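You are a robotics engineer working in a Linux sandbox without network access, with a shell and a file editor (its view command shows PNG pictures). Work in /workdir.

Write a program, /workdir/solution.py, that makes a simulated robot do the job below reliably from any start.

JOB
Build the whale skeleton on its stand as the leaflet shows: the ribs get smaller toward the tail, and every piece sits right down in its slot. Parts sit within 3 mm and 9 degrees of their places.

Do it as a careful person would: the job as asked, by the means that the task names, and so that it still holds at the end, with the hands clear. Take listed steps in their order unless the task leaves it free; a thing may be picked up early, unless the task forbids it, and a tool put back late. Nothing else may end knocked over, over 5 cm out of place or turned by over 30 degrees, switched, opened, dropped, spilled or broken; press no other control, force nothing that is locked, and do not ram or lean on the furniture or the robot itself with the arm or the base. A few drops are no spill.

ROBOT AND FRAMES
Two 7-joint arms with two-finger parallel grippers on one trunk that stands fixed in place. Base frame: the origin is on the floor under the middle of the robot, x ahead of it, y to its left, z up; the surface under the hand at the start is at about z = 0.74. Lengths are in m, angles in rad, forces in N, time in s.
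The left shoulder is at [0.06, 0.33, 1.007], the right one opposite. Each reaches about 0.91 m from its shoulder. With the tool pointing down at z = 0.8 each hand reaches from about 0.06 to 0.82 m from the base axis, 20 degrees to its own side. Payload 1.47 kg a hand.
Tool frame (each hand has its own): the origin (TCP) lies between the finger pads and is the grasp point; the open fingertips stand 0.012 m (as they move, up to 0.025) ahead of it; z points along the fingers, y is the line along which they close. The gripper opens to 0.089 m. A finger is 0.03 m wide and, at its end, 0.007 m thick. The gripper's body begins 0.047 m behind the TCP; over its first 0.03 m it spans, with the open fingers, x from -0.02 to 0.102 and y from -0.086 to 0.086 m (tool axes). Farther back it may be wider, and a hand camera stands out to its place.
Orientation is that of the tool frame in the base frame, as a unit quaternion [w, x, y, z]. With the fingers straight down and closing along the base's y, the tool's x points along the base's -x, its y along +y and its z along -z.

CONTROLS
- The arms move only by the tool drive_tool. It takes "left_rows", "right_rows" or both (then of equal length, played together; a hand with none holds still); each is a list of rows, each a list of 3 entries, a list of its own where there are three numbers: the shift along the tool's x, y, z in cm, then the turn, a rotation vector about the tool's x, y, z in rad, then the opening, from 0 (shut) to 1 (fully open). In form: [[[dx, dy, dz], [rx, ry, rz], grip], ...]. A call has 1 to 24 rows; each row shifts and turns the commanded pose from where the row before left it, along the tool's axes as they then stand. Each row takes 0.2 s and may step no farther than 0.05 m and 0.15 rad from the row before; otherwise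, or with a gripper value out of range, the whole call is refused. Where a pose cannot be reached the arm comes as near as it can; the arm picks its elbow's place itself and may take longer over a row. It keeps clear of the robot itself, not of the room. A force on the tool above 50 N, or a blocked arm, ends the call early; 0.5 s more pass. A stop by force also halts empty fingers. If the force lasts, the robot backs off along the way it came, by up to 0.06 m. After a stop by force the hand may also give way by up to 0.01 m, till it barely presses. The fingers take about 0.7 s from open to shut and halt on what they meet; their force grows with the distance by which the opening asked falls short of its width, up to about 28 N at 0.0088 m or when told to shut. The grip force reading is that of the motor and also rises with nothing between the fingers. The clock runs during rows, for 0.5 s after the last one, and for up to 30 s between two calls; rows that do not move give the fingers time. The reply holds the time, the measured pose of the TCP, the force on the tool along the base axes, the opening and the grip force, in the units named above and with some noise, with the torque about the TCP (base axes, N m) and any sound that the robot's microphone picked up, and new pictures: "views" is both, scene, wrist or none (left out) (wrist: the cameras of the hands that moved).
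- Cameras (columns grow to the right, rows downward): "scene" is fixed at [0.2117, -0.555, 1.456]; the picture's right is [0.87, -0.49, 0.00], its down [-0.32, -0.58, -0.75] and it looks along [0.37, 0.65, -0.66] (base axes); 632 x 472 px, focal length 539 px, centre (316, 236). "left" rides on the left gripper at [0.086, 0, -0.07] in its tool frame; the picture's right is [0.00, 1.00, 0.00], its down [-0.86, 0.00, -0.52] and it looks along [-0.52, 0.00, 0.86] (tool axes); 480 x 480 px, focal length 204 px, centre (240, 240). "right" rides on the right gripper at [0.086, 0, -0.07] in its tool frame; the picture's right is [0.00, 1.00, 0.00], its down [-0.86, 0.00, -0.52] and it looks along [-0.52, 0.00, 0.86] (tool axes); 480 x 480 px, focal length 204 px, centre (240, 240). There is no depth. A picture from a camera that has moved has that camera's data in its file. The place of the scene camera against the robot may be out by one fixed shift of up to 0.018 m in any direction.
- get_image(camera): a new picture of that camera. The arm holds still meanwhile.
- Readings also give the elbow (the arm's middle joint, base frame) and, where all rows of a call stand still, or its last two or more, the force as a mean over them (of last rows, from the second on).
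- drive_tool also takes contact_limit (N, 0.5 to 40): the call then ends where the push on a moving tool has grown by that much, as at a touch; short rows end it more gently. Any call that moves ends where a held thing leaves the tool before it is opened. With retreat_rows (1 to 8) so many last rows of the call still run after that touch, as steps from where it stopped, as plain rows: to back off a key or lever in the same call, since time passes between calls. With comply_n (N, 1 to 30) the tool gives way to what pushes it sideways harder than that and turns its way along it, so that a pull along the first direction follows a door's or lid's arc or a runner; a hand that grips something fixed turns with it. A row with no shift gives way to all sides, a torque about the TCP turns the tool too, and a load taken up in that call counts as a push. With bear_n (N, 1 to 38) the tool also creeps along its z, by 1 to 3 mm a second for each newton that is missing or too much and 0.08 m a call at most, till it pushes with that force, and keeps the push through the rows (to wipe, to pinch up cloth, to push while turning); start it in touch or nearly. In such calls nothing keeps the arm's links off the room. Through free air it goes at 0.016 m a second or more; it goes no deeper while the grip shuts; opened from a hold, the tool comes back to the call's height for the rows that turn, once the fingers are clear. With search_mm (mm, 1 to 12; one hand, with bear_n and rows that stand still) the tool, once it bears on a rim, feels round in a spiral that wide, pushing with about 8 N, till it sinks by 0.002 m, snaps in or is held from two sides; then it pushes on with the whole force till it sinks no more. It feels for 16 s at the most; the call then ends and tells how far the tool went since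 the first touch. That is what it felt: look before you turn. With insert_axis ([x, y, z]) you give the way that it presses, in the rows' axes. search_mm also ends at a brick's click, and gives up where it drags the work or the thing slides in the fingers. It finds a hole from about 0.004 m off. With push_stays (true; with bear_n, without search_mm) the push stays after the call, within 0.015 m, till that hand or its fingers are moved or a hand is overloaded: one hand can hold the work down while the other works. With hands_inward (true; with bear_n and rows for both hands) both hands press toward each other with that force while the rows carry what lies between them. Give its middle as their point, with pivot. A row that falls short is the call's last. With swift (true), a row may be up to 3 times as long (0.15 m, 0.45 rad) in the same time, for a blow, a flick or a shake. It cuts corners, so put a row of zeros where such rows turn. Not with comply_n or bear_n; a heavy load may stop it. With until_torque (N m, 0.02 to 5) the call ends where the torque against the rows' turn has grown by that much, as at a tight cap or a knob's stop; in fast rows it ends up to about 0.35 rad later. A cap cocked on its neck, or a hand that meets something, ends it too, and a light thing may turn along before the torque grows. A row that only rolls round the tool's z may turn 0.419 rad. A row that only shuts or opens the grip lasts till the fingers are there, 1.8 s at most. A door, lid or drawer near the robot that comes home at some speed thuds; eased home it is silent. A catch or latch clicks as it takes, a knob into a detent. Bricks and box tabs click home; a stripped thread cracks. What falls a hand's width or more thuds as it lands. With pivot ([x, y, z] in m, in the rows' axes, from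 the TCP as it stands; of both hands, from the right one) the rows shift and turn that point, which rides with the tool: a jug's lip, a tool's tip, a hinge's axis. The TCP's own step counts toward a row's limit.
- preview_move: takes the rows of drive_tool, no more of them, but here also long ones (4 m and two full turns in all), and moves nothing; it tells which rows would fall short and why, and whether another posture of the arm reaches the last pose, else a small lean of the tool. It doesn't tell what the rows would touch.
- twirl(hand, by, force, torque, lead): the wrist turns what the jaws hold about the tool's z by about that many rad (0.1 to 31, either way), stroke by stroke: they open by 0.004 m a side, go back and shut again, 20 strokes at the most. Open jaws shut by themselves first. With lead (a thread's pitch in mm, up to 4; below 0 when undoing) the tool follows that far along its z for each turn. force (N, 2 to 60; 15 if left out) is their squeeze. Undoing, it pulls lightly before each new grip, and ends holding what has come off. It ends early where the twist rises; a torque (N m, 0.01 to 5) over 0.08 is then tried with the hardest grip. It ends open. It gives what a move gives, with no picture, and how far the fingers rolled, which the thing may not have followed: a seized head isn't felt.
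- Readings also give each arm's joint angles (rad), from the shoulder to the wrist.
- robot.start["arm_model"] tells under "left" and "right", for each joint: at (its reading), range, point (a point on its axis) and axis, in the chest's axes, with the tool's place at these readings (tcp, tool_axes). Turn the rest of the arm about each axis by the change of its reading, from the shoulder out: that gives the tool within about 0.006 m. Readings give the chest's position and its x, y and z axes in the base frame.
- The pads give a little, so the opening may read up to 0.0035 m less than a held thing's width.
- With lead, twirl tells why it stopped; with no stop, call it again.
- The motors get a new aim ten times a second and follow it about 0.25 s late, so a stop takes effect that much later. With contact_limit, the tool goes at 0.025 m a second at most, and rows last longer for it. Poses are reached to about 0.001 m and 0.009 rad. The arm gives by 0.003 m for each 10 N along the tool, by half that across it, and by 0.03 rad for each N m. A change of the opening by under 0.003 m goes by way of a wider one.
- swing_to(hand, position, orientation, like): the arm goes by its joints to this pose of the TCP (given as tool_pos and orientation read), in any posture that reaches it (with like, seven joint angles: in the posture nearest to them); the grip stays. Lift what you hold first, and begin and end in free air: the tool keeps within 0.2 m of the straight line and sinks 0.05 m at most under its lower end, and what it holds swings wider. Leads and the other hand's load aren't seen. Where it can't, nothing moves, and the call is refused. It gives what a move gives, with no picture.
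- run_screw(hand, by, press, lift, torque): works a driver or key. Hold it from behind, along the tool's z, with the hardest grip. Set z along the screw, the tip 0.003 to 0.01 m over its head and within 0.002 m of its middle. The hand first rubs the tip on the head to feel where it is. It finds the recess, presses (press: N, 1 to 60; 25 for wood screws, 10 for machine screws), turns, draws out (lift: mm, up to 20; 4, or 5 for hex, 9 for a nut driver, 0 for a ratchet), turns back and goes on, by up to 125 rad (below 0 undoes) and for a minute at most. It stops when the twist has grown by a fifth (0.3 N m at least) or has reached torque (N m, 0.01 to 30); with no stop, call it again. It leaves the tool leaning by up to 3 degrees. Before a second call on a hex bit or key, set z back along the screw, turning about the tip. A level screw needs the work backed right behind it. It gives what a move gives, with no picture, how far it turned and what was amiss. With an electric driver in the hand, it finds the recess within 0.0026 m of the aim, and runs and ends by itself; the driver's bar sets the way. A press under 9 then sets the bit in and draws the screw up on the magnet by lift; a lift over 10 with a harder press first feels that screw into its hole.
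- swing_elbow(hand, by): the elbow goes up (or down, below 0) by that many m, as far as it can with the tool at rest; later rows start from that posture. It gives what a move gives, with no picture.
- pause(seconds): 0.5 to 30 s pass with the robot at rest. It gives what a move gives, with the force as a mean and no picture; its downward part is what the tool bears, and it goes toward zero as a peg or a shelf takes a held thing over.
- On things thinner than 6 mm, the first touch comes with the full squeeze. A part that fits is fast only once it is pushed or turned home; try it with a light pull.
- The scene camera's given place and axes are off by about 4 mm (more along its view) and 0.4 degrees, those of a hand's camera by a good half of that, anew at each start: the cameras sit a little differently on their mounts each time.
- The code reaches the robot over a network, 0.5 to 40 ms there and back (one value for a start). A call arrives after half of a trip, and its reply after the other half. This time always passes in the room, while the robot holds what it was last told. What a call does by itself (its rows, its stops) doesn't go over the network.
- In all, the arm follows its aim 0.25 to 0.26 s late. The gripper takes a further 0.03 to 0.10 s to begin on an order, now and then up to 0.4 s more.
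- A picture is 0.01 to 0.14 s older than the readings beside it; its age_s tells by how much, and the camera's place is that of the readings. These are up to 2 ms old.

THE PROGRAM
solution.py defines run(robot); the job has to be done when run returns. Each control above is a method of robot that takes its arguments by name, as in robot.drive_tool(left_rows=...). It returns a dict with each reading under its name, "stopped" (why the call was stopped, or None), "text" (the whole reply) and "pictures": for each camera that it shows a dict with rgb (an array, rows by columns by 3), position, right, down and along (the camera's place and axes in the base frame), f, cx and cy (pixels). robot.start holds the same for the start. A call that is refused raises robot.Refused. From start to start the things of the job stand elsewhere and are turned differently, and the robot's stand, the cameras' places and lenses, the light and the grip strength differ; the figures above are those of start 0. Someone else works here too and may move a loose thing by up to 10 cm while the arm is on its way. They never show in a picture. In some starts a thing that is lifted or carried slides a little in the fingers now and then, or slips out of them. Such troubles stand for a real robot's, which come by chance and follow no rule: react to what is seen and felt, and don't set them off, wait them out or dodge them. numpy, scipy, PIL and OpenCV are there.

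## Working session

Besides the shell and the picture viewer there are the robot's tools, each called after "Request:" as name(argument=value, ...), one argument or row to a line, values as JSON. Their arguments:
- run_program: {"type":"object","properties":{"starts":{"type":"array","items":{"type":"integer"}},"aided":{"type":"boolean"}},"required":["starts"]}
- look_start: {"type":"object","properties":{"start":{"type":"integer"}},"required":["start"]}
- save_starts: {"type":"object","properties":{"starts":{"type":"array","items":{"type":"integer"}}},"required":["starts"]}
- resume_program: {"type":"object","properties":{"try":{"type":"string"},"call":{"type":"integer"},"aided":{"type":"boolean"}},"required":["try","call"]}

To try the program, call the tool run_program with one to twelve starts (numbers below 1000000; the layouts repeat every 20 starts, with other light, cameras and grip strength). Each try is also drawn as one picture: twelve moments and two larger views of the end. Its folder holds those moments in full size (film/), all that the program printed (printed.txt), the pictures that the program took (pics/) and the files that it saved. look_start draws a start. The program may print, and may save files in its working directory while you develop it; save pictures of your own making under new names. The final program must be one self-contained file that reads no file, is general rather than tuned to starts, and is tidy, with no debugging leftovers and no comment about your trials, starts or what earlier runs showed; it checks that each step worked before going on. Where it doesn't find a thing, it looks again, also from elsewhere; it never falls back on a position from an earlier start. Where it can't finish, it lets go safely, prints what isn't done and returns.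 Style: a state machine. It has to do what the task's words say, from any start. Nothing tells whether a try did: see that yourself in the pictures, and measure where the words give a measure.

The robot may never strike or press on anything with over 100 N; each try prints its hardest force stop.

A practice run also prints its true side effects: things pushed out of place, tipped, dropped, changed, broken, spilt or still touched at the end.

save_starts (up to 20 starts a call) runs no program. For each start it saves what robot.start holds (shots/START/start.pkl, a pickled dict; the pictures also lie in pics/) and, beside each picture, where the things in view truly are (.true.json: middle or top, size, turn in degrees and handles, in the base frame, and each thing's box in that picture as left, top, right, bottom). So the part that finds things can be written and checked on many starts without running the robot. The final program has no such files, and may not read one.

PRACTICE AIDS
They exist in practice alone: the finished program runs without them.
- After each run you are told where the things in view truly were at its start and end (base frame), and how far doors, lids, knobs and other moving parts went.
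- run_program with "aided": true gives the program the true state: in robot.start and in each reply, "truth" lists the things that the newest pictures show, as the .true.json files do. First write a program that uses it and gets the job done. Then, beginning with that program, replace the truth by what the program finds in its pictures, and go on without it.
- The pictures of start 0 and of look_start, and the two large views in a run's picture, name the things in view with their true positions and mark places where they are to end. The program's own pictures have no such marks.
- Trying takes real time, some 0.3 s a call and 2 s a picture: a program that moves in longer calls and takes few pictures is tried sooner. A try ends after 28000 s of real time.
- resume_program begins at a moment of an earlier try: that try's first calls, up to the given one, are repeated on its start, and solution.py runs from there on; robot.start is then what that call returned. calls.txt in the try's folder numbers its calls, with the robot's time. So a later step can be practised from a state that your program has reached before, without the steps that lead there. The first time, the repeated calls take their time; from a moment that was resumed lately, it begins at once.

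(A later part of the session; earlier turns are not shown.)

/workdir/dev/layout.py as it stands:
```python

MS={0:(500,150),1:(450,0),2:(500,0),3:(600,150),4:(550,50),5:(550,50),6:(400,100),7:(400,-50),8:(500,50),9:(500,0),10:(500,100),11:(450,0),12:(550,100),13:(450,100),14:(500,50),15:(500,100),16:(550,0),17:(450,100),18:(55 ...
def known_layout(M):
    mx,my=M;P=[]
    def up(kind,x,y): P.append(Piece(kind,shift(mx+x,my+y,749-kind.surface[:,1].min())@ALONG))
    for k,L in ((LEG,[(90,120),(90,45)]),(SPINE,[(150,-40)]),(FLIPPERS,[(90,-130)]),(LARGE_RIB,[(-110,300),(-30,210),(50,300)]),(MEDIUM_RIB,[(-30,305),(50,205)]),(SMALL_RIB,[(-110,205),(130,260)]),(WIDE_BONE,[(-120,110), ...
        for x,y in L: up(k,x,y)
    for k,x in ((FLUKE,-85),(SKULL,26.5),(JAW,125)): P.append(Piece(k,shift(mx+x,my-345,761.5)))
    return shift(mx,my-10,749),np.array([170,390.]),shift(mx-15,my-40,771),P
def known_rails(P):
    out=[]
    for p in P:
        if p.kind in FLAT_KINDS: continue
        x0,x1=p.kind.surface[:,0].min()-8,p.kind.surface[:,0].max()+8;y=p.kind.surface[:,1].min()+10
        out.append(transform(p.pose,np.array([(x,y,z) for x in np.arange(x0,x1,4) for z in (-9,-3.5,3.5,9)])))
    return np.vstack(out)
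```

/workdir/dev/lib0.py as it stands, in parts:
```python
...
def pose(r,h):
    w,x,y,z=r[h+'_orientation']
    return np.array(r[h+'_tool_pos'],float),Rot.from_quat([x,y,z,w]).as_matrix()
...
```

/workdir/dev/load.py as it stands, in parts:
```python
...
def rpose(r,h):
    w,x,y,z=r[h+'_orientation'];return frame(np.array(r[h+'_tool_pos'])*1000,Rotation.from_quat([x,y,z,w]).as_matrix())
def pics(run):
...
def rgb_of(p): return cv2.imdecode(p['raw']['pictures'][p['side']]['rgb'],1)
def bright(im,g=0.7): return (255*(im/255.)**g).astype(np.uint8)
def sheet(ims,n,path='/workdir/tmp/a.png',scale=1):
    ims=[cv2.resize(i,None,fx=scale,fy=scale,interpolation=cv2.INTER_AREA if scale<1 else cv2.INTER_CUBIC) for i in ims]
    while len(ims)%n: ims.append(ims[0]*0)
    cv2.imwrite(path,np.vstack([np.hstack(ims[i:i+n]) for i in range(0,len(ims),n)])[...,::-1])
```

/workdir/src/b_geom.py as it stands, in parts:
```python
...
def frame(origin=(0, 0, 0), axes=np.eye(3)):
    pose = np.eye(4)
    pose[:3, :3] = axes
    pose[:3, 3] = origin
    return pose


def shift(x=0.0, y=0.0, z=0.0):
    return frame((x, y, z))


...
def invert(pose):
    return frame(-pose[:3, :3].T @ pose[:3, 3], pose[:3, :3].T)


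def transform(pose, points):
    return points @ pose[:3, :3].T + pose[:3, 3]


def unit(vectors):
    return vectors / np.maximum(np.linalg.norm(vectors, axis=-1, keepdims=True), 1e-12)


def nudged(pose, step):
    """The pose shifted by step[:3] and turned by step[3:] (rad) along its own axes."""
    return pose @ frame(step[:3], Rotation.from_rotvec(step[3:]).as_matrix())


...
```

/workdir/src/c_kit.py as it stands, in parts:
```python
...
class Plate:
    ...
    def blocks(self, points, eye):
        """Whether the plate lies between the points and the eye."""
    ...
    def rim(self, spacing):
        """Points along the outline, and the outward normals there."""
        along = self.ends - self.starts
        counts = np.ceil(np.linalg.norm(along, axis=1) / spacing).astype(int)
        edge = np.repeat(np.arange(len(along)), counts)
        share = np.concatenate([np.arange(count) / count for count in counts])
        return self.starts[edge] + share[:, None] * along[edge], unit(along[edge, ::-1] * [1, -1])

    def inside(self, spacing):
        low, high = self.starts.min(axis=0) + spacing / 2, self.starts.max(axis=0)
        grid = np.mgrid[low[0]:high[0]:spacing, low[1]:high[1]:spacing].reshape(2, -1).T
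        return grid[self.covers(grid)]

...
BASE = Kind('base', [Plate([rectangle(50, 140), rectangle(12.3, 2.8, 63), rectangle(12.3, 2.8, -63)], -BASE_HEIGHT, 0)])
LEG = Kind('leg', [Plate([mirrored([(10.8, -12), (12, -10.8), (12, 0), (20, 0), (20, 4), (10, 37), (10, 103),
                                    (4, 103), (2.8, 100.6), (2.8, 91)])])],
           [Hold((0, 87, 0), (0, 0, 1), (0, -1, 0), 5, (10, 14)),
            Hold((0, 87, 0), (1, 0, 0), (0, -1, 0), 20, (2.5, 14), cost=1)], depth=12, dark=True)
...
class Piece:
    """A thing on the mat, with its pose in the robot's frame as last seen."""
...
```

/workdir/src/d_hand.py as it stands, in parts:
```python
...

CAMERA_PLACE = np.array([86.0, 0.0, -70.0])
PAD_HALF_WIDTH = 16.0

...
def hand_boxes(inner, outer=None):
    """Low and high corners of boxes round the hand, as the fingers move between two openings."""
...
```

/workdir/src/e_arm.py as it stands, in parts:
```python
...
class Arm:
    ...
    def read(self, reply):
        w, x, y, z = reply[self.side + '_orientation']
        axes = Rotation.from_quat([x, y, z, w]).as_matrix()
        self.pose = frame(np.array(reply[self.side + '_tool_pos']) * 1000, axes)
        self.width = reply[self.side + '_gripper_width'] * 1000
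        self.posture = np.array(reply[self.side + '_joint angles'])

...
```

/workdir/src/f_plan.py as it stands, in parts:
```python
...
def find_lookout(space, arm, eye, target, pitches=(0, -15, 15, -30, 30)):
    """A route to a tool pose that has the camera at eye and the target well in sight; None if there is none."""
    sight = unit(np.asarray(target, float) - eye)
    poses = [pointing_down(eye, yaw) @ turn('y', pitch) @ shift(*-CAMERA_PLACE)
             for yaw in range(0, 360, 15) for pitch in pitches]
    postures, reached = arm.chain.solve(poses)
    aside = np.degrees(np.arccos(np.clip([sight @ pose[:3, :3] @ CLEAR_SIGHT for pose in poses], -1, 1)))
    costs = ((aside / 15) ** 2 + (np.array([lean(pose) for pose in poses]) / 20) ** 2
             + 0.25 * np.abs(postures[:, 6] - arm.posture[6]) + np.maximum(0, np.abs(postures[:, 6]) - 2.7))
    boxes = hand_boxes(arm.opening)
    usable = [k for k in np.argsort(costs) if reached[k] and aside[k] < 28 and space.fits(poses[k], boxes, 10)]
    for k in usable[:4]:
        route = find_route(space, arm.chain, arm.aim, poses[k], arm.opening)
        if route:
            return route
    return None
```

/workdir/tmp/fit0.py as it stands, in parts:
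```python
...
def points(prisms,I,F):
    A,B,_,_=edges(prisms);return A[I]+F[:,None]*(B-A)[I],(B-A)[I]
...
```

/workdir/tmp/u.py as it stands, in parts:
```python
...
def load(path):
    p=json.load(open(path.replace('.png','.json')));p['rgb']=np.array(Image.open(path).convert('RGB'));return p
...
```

View /workdir/tmp/a.png

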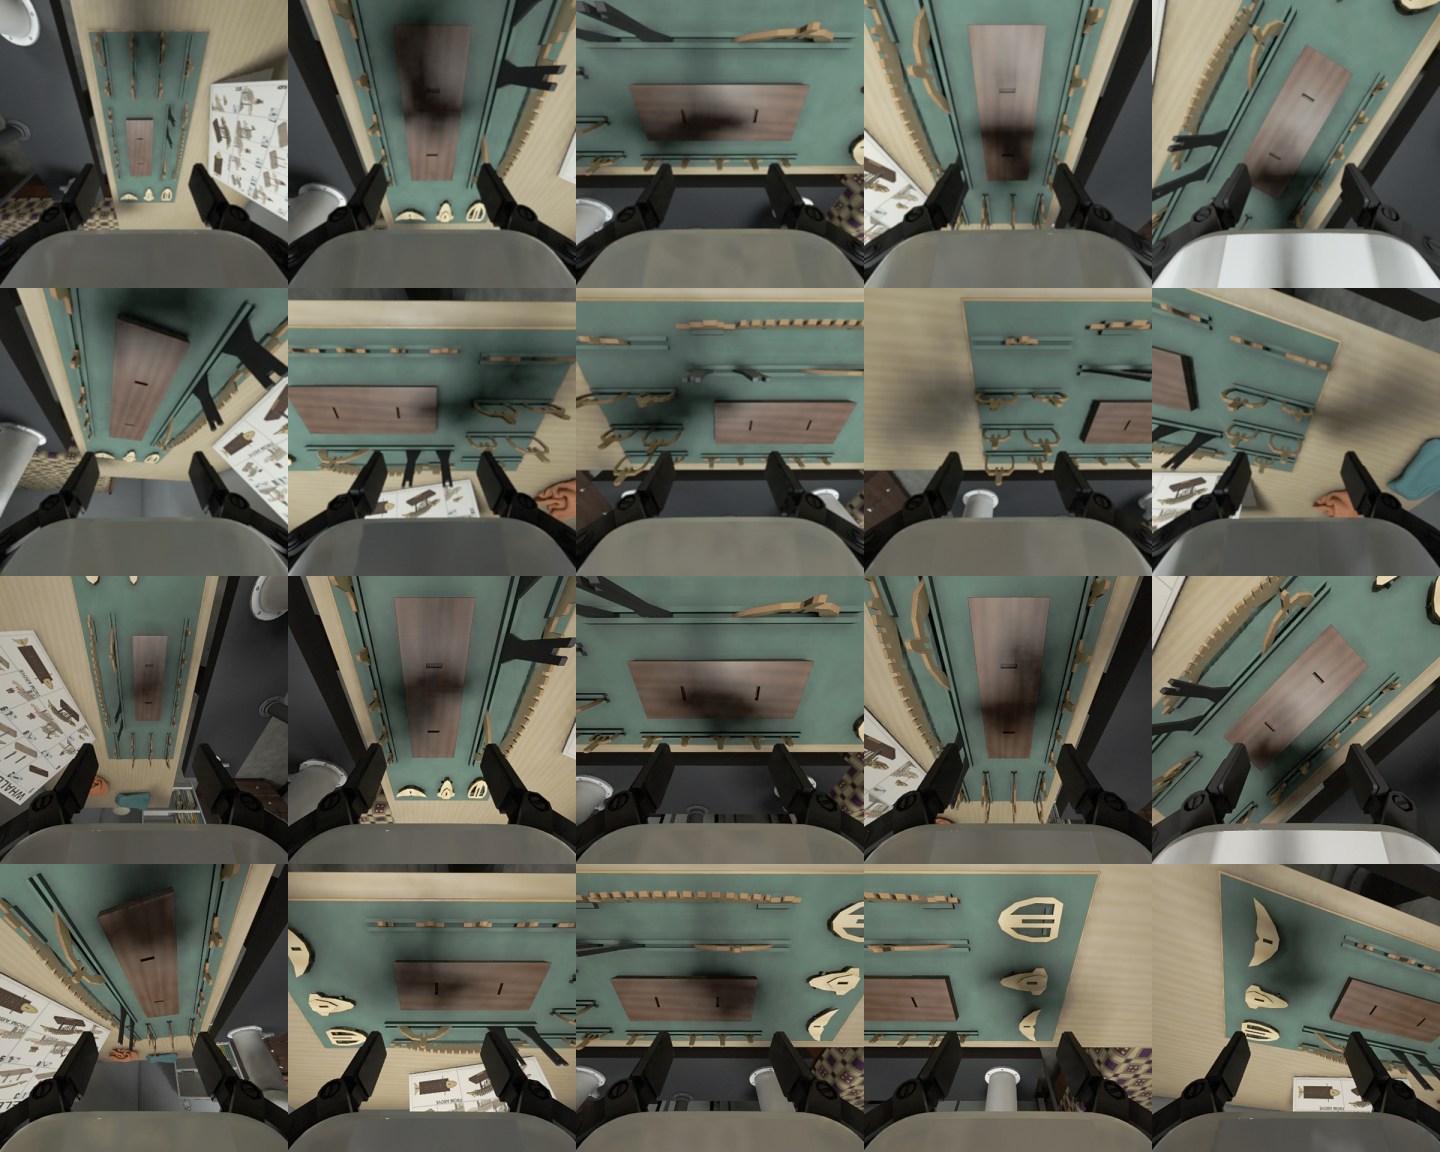

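```bash
cd /workdir; cat > tmp/v1.py <<'E'
exec(open('/workdir/dev/load.py').read())
np.set_printoptions(precision=4)
P,start,notes=pics('013_start3')
for p in P[:3]+P[30:33]:
    q=p['raw']['pictures'][p['side']];T=rpose(p['last'],p['side'])
    print(q['position'],q['right'],q['f'],transform(invert(T),np.array(q['position'])*1000))
print([(k,p['tag'],p['side'][0]) for k,p in enumerate(P)])
sel=[k for k,p in enumerate(P) if p['tag']=='above']
sheet([bright(rgb_of(P[k])) for k in [sel[i] for i in (0,1,2,3,5,9,10,12,14,15,16,17)]],4,scale=0.78)
E
python3 tmp/v1.py
```

```text
[0.4008 0.2032 1.1907] [ 1.     -0.002  -0.0061] 204.4 [ 83.9001   0.2998 -70.6833]
[0.5859 0.1993 0.9764] [ 1.     -0.002  -0.0025] 204.4 [ 84.2001   0.1999 -70.6813]
[0.6553 0.1083 0.977 ] [ 0.0008 -1.      0.0009] 204.4 [ 85.9559   1.713  -70.5689]
[0.6738 0.0485 0.9379] [-0.0014 -0.9998  0.0181] 204.4 [ 85.9357   1.5107 -70.8736]
[0.6746 0.0478 0.9908] [-0.0015 -0.9998  0.0179] 204.4 [ 86.1365   1.5088 -70.7753]
[0.7514 0.1256 0.9264] [-1.      0.0025 -0.0019] 204.4 [ 87.4779  -0.3291 -70.2043]
[(0, 'overview', 'l'), (1, 'cal', 'l'), (2, 'cal', 'l'), (3, 'cal', 'l'), (4, 'cal', 'l'), (5, 'cal', 'l'), (6, 'survey', 'l'), (7, 'survey', 'l'), (8, 'survey', 'l'), (9, 'survey', 'l'), (10, 'overview', 'r'), (11, 'cal', 'r'), (12, 'cal', 'r'), (13, 'cal', 'r'), (14, 'cal', 'r'), (15, 'cal', 'r'), (16, 'survey', 'r'), (17, 'survey', 'r'), (18, 'survey', 'r'), (19, 'survey', 'r'), (20, 'top', 'l'), (21, 'hover', 'l'), (22, 'grip', 'l'), (23, 'above', 'l'), (24, 'seated', 'l'), (25, 'done', 'l'), (26, 'top', 'l'), (27, 'hover', 'l'), (28, 'grip', 'l'), (29, 'above', 'l'), (30, 'seated', 'l'), (31, 'done', 'l'), (32, 'top', 'l'), (33, 'hover', 'l'), (34, 'grip', 'l'), (35, 'above', 'l'), (36, 'engaged', 'l'),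 (37, 'seated', 'l'), (38, 'done', 'l'), (39, 'spine', 'l'), (40, 'spine', 'l'), (41, 'top', 'l'), (42, 'hover', 'l'), (43, 'grip', 'l'), (44, 'above', 'l'), (45, 'engaged', 'l'), (46, 'seated', 'l'), (47, 'done', 'l'), (48, 'top', 'l'), (49, 'hover', 'l'), (50, 'grip', 'l'), (51, 'above', 'l'), (52, 'engaged', 'l'), (53, 'seated', 'l'), (54, 'done', 'l'), (55, 'top', 'l'), (56, 'hover', 'l'), (57, 'grip', 'l'), (58, 'above', 'l'), (59, 'engaged', 'l'), (60, 'seated', 'l'), (61, 'done', 'l'), (62, 'top', 'l'), (63, 'hover', 'l'), (64, 'grip', 'l'), (65, 'above', 'l'), (66, 'engaged', 'l'), (67, 'seated', 'l'), (68, 'done', 'l'), (69, 'top', 'l'), (70, 'hover', 'l'), (71, 'grip', 'l'), (72, 'above', 'l'), (73, 'engaged', 'l'), (74, 'seated', 'l'), (75, 'done', 'l'), (76, 'top', 'l'), (77, 'hover', 'l'), (78, 'grip', 'l'), (79, 'above', 'l'), (80, 'engaged', 'l'), (81, 'seated', 'l'), (82, 'done', 'l'), (83, 'top', 'l'), (84, 'hover', 'l'), (85, 'grip', 'l'), (86, 'above', 'l'), (87, 'engaged', 'l'), (88, 'seated', 'l'), (89, 'done', 'l'), (90, 'top', 'l'), (91, 'hover', 'l'), (92, 'grip', 'l'), (93, 'above', 'l'), (94, 'engaged', 'l'), (95, 'seated', 'l'), (96, 'done', 'l'), (97, 'top', 'l'), (98, 'hover', 'l'), (99, 'grip', 'l'), (100, 'above', 'l'), (101, 'engaged', 'l'), (102, 'seated', 'l'), (103, 'done', 'l'), (104, 'grip', 'r'), (105, 'above', 'r'), (106, 'engaged', 'r'), (107, 'seated', 'r'), (108, 'done', 'r'), (109, 'top', 'r'), (110, 'hover', 'r'), (111, 'grip', 'r'), (112, 'above', 'r'), (113, 'engaged', 'r'), (114, 'seated', 'r'), (115, 'done', 'r'), (116, 'hover', 'r'), (117, 'grip', 'r'), (118, 'above', 'r'), (119, 'engaged', 'r'), (120, 'seated', 'r'), (121, 'done', 'r'), (122, 'top', 'l'), (123, 'hover', 'l'), (124, 'grip', 'l'), (125, 'above', 'l'), (126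, 'engaged', 'l'), (127, 'seated', 'l'), (128, 'done', 'l'), (129, 'grip', 'r'), (130, 'above', 'r'), (131, 'engaged', 'r'), (132, 'seated', 'r'), (133, 'done', 'r'), (134, 'hover', 'r'), (135, 'grip', 'r'), (136, 'above', 'r'), (137, 'engaged', 'r'), (138, 'seated', 'r'), (139, 'done', 'r'), (140, 'grip', 'r'), (141, 'above', 'r'), (142, 'engaged', 'r'), (143, 'seated', 'r'), (144, 'done', 'r'), (145, 'final', 'r'), (146, 'final', 'r'), (147, 'final', 'r'), (148, 'final', 'r')]
```

View /workdir/tmp/a.png

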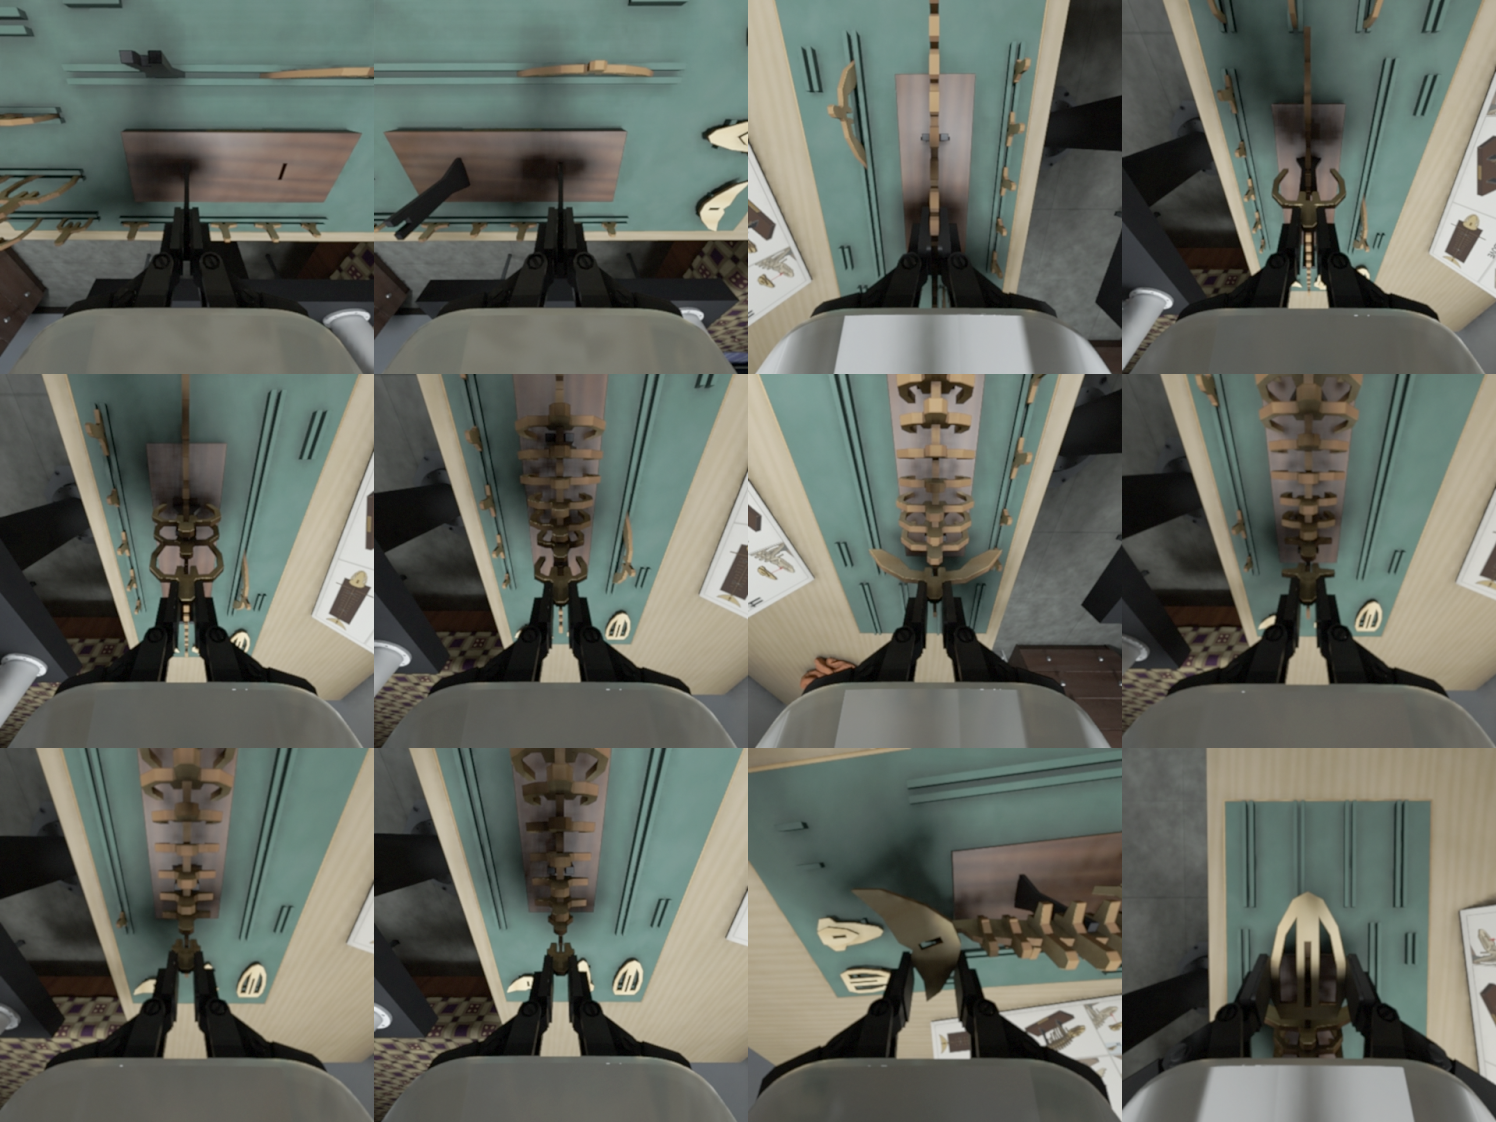

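```bash
cd /workdir; cat > src/g_view.py <<'E'

# ---------------------------------------------------------------- pictures

class View:
    """A picture from a hand's camera."""

    def __init__(self, arm, picture):
        self.arm = arm
        axes = np.array([picture[key] for key in ('right', 'down', 'along')], float).T
        self.tool = frame(arm.pose[:3, 3], Rotation.from_matrix(axes @ CAMERA[:3, :3].T).as_matrix())
        self.focal, self.centre = picture['f'], np.array([picture['cx'], picture['cy']])
        self.rgb = np.asarray(picture['rgb'], np.float32)
        self.hand = hand_boxes(arm.width)[:15]
        self.size = np.array(self.rgb.shape[1::-1])

    def camera(self, mount=None):
        return nudged(self.tool @ CAMERA, (self.arm.mount if mount is None else mount)[:6])

    def project(self, points, mount=None):
        mount = self.arm.mount if mount is None else mount
        local = transform(invert(self.camera(mount)), points)
        return self.centre + self.focal * (1 + mount[6]) * local[..., :2] / np.maximum(local[..., 2:], 1.0)

    def rays(self, pixels):
        slopes = (pixels - self.centre) / (self.focal * (1 + self.arm.mount[6]))
        return np.c_[slopes, np.ones(len(slopes))] @ self.camera()[:3, :3].T

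    def on_level(self, pixels, height):
        """Where the rays through the pixels meet a level plane."""
        eye, rays = self.camera()[:3, 3], self.rays(pixels)
        return eye + rays * (height - eye[2]) / np.minimum(rays[:, 2:], -0.05)

    def behind_hand(self, points):
        eye = transform(invert(self.tool), self.camera()[:3, 3])
        sight = transform(invert(self.tool), points)[:, None, None] - eye + 1e-9
        shares = (self.hand - eye) / sight
        enter, leave = shares.min(axis=2).max(axis=2), shares.max(axis=2).min(axis=2)
        return ((enter < leave) & (enter < 1) & (leave > 0)).any(axis=1)

    def sees(self, points, pieces=()):
        """Which points are in the picture, with neither the hand nor one of the pieces in front."""
        pixels = self.project(points)
        seen = ((pixels > 4) & (pixels < self.size - 4)).all(axis=1)
        seen[seen] = ~self.behind_hand(points[seen])
        eye = self.camera()[:3, 3]
        for piece in pieces:
            inverse = invert(piece.pose)
            for plate in piece.kind.plates:
                seen[seen] = ~plate.blocks(transform(inverse, points[seen]), transform(inverse, eye))
        return seen
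E
python3 - <<'E'
import re
s=open('/workdir/src/d_hand.py').read()
s=s.replace("CAMERA_PLACE = np.array([86.0, 0.0, -70.0])\n","CAMERA = frame((86, 0, -70), np.array([(0, 1, 0), (-0.8557, 0, -0.5174), (-0.5174, 0, 0.8557)]).T)\n")
open('/workdir/src/d_hand.py','w').write(s)
s=open('/workdir/src/f_plan.py').read()
s=s.replace("shift(*-CAMERA_PLACE)","shift(*-CAMERA[:3, 3])")
open('/workdir/src/f_plan.py','w').write(s)
E
cat >> dev/load.py <<'E'
class FakeArm:
    def __init__(s,side): s.side=side;s.mount=np.zeros(7)
class Data:
    def __init__(s,run):
        s.P,s.start,s.notes=pics(run);s.arms={h:FakeArm(h) for h in ('left','right')};s.cache={}
        s.M=[n[2] for n in s.notes if n[1]=='M'][0]
        s.mat,s.half,s.base,s.pieces=known_layout(s.M)
    def idx(s,*tags): return [k for k,p in enumerate(s.P) if p['tag'] in tags]
    def view(s,k):
        if k not in s.cache:
            p=s.P[k];a=s.arms[p['side']];a.pose=rpose(p['last'],a.side);a.width=p['last'][a.side+'_gripper_width']*1000
            s.cache[k]=View(a,dict(p['raw']['pictures'][a.side],rgb=rgb_of(p)))
        return s.cache[k]
def overlay(v,pieces,z=2,others=(),crop=None,g=0.6):
    im=cv2.resize(bright(v.rgb,g),None,fx=z,fy=z,interpolation=cv2.INTER_CUBIC);allp=[]
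    for p in pieces:
        A,B,n1,n2=p.kind.edges;eye=transform(invert(p.pose),v.camera()[:3,3])
        f1=((eye-A)*n1).sum(1)>0;f2=((eye-A)*n2).sum(1)>0
        for a,b,s1,s2,m1,m2 in zip(A,B,f1,f2,n1,n2):
            if not(s1!=s2 or (s1 and m1@m2<0.6)): continue
            X=transform(p.pose,np.linspace(a,b,int(np.linalg.norm(b-a)*1.0)+2));X=X[v.sees(X,list(pieces)+list(others))]
            uv=(v.project(X)*z).astype(int);im[uv[:,1],uv[:,0]]=(255,0,0) if s1!=s2 else (0,120,255);allp.append(uv)
    if crop:
        u=np.vstack(allp) if allp and sum(map(len,allp)) else np.array([[240*z,240*z]]);c=np.clip((u.min(0)+u.max(0))//2,crop//2,480*z-crop//2);im=im[c[1]-crop//2:c[1]+crop//2,c[0]-crop//2:c[0]+crop//2]
    return im
E
cat > tmp/v2.py <<'E'
exec(open('/workdir/dev/load.py').read())
D=Data('013_start3');ims=[]
for k in (6,21,44,136,141,123):
    v=D.view(k);g=np.mgrid[0.5:480,0.5:480].reshape(2,-1).T[:,::-1];m=v.behind_hand(v.camera()[:3,3]+v.rays(g)*300).reshape(480,480)
    im=bright(v.rgb,0.5);e=cv2.morphologyEx(m.astype(np.uint8),cv2.MORPH_GRADIENT,np.ones((2,2)))>0;im[e]=(255,0,0);ims.append(im)
sheet(ims,3)
E
python3 tmp/v2.py
```

```text
(no output)
```

View /workdir/tmp/a.png

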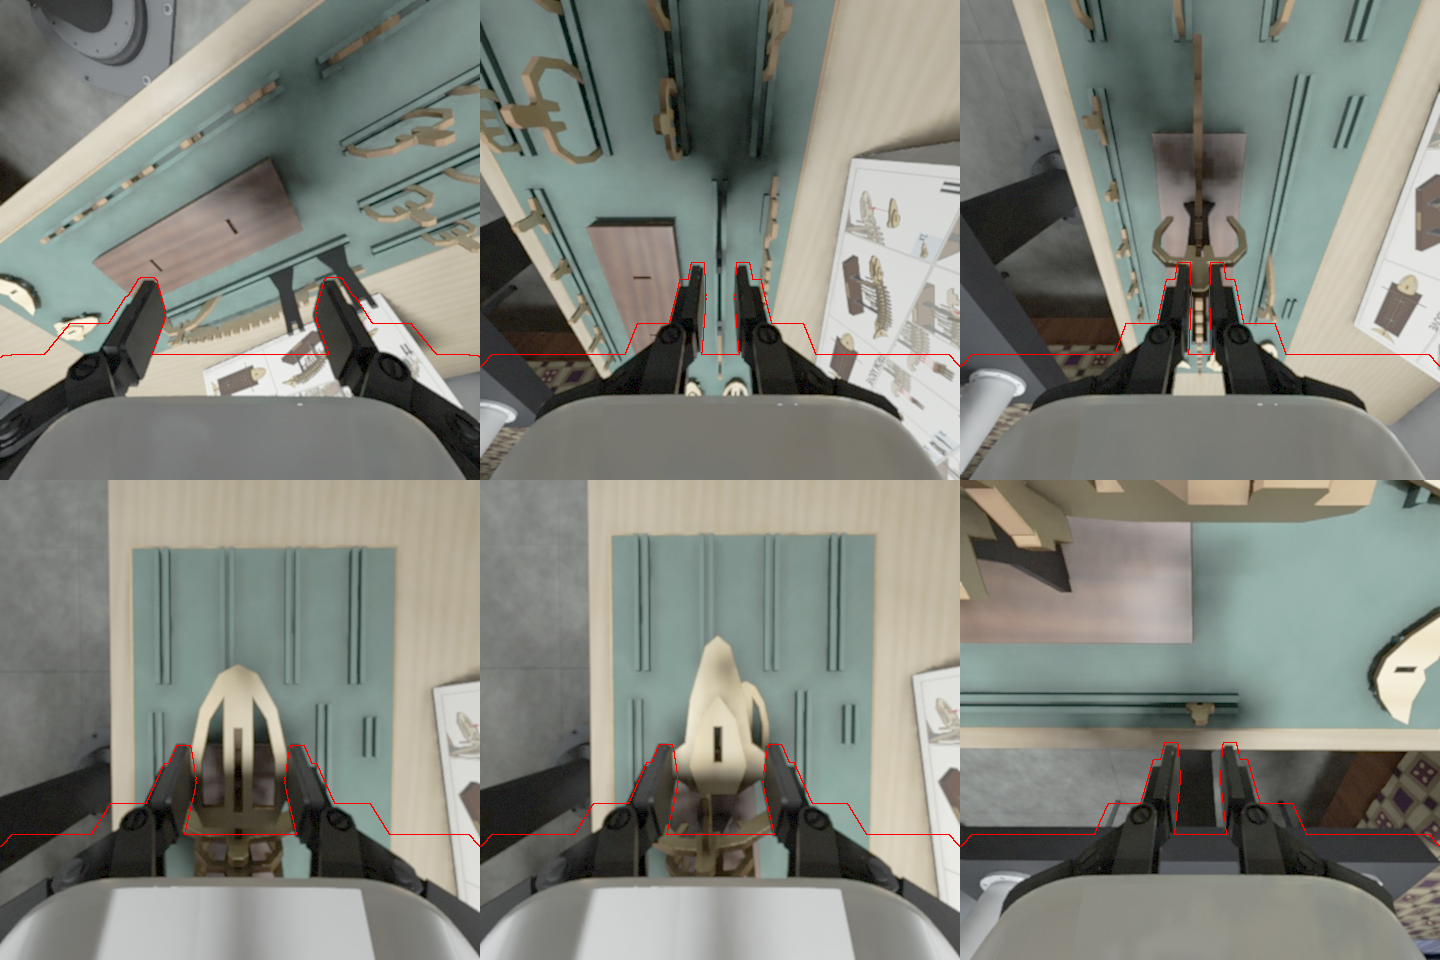

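```bash
cd /workdir; cat > src/g_view.py <<'E'

# ---------------------------------------------------------------- pictures

OPPONENT = np.array([unit(np.array(row, float)) for row in ((1, 1, 1), (1, -1, 0), (1, 1, -2))], np.float32)


def sample(image, pixels, interpolation=cv2.INTER_LINEAR):
    """The image's values at a grid of places."""
    return cv2.remap(image, (pixels - 0.5).astype(np.float32), None, interpolation, borderMode=cv2.BORDER_REPLICATE)


class View:
    """A picture from a hand's camera."""

    PALM_SLOPE = 0.73  # below this the gripper's body fills the picture

    def __init__(self, arm, picture):
        self.arm = arm
        axes = np.array([picture[key] for key in ('right', 'down', 'along')], float).T
        self.tool = frame(arm.pose[:3, 3], Rotation.from_matrix(axes @ CAMERA[:3, :3].T).as_matrix())
        self.focal, self.centre = picture['f'], np.array([picture['cx'], picture['cy']])
        self.rgb = np.asarray(picture['rgb'], np.float32)
        self.fingers = hand_boxes(arm.width)[:14]
        self.limits = np.array([self.rgb.shape[1] - 4, self.centre[1] + self.PALM_SLOPE * self.focal])

    def camera(self, mount=None):
        return nudged(self.tool @ CAMERA, (self.arm.mount if mount is None else mount)[:6])

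    @property
    def eye(self):
        return self.camera()[:3, 3]

    def project(self, points, mount=None):
        mount = self.arm.mount if mount is None else mount
        local = transform(invert(self.camera(mount)), points)
        return self.centre + self.focal * (1 + mount[6]) * local[..., :2] / np.maximum(local[..., 2:], 1.0)

    def rays(self, pixels):
        slopes = (pixels - self.centre) / (self.focal * (1 + self.arm.mount[6]))
        return np.c_[slopes, np.ones(len(slopes))] @ self.camera()[:3, :3].T

    def on_level(self, pixels, height):
        """Where the rays through the pixels meet a level plane."""
        rays = self.rays(pixels)
        return self.eye + rays * (height - self.eye[2]) / np.minimum(rays[:, 2:], -0.05)

    def behind_fingers(self, points):
        eye = transform(invert(self.tool), self.eye)
        sight = transform(invert(self.tool), points)[:, None, None] - eye + 1e-9
        shares = (self.fingers - eye) / sight
        enter, leave = shares.min(axis=2).max(axis=2), shares.max(axis=2).min(axis=2)
        return ((enter < leave) & (enter < 1) & (leave > 0)).any(axis=1)

    def sees(self, points, pieces=()):
        """Which points are in the picture, with neither the hand nor one of the pieces in front."""
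        pixels, eye = self.project(points), self.eye
        seen = ((pixels > 4) & (pixels < self.limits)).all(axis=1)
        seen[seen] = ~self.behind_fingers(points[seen])
        for piece in pieces:
            inverse = invert(piece.pose)
            for plate in piece.kind.plates:
                seen[seen] = ~plate.blocks(transform(inverse, points[seen]), transform(inverse, eye))
        return seen
E
cat > tmp/v3.py <<'E'
exec(open('/workdir/dev/load.py').read())
import colorsys
out=[]
for run in ('013_start3','013_start7'):
  D=Data(run)
  for side in ('left','right'):
    cl={k:[] for k in ('mat','wood','base','leg','table')}
    for k in D.idx('survey','cal'):
        v=D.view(k)
        if v.arm.side!=side: continue
        allp=D.pieces+[Piece(BASE,D.base)]
        def add(name,X):
            X=X[v.sees(X,allp)]
            if len(X): cl[name].append(sample(v.rgb,v.project(X)[None])[0])
        g=np.mgrid[-160:160:6,-380:380:6,0:1].reshape(3,-1).T;add('mat',transform(D.mat,g))
        g=np.mgrid[-160:160:6,410:440:6,-9:-8].reshape(3,-1).T;add('table',transform(D.mat,g));add('table',transform(D.mat,g*[1,-1,1]))
        for p in allp:
            pl=p.kind.plates[0];I=pl.inside(2. if p.kind is not BASE else 4.);I=I[cKDTree(pl.rim(1)[0]).query(I)[0]>2]
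            for z in (pl.bottom,pl.top): add('base' if p.kind is BASE else 'leg' if p.kind is LEG else 'wood',transform(p.pose,np.c_[I,np.full(len(I),z)]))
    im=np.full((370,370,3),255,np.uint8)
    for (n,L),c in zip(cl.items(),((0,160,0),(230,160,0),(200,0,0),(0,0,255),(150,150,150))):
        C=np.vstack(L)+4;a=np.log(C[:,0]/C[:,1]);b=np.log(C[:,1]/C[:,2])
        print(run,side,n,len(C),'a',np.percentile(a,[2,10,50,90,98]),'b',np.percentile(b,[2,10,50,90,98]),'G',np.percentile(C[:,1]-4,[2,10,50,90,98]).round())
        i=np.random.permutation(len(C))[:3000];im[np.clip((280-b[i]*300).astype(int),0,369),np.clip((185+a[i]*300).astype(int),0,369)]=c
    im[280,:]=0;im[:,185]=0;out.append(im)
sheet(out,4)
E
python3 tmp/v3.py
```

```text
013_start3 left mat 28272 a [-0.46 -0.33 -0.28  0.03  0.12] b [0.05 0.06 0.08 0.18 0.3 ] G [ 17.  39.  94. 121. 155.]
013_start3 left wood 22217 a [-0.27 -0.17  0.08  0.21  0.25] b [0.06 0.13 0.31 0.4  0.52] G [ 19.  40.  78. 194. 222.]
013_start3 left base 12346 a [0.06 0.09 0.2  0.27 0.29] b [0.02 0.05 0.12 0.17 0.22] G [ 12.  27.  75. 105. 129.]
013_start3 left leg 7305 a [-0.34 -0.27 -0.14 -0.04  0.06] b [-0.05 -0.01  0.05  0.1   0.21] G [10. 12. 17. 68. 95.]
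013_start3 left table 1351 a [-0.31 -0.26  0.07  0.09  0.11] b [0.07 0.1  0.19 0.23 0.25] G [ 53.  62. 121. 146. 170.]
013_start3 right mat 27500 a [-0.36 -0.31 -0.26 -0.07  0.11] b [0.06 0.08 0.1  0.19 0.28] G [ 17.  43.  85. 107. 135.]
013_start3 right wood 24664 a [-0.22 -0.1   0.09  0.17  0.23] b [0.09 0.16 0.31 0.41 0.49] G [ 29.  46.  70. 182. 200.]
013_start3 right base 12306 a [0.07 0.11 0.21 0.28 0.31] b [0.04 0.06 0.15 0.23 0.27] G [  8.  13.  55.  86. 115.]
013_start3 right leg 5822 a [-0.29 -0.24 -0.14 -0.01  0.16] b [-0.02  0.01  0.07  0.13  0.29] G [ 9. 11. 17. 54. 75.]
013_start3 right table 1466 a [-0.32 -0.29  0.09  0.11  0.15] b [0.09 0.1  0.21 0.26 0.29] G [ 45.  72. 119. 139. 144.]
013_start7 left mat 27252 a [-0.37 -0.32 -0.27  0.05  0.1 ] b [0.08 0.09 0.12 0.23 0.31] G [ 16.  41.  84. 112. 146.]
013_start7 left wood 20854 a [-0.18 -0.02  0.09  0.19  0.23] b [0.14 0.23 0.35 0.45 0.54] G [ 28.  45.  72. 124. 195.]
013_start7 left base 11610 a [0.06 0.09 0.19 0.25 0.29] b [0.06 0.09 0.14 0.2  0.27] G [  7.  17.  69.  98. 123.]
013_start7 left leg 7785 a [-0.31 -0.25 -0.14 -0.03  0.04] b [0.   0.03 0.09 0.17 0.22] G [ 9. 10. 16. 43. 74.]
013_start7 left table 1358 a [-0.25 -0.06  0.07  0.1   0.11] b [0.13 0.15 0.24 0.29 0.31] G [ 46.  56.  93. 128. 146.]
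013_start7 right mat 28217 a [-0.36 -0.28 -0.22 -0.09  0.14] b [0.1  0.12 0.15 0.24 0.35] G [ 13.  38.  78. 100. 125.]
013_start7 right wood 24300 a [-0.22 -0.15  0.1   0.18  0.27] b [0.11 0.15 0.35 0.5  0.62] G [ 19.  36.  66. 180. 208.]
013_start7 right base 13121 a [0.11 0.14 0.25 0.31 0.35] b [0.09 0.12 0.21 0.3  0.35] G [  9.  16.  52.  78. 111.]
013_start7 right leg 6782 a [-0.35 -0.22 -0.09  0.01  0.1 ] b [0.02 0.07 0.12 0.21 0.31] G [ 8. 10. 13. 63. 76.]
013_start7 right table 1469 a [-0.28 -0.26  0.1   0.14  0.18] b [0.13 0.15 0.26 0.34 0.37] G [ 51.  76. 105. 129. 143.]
```

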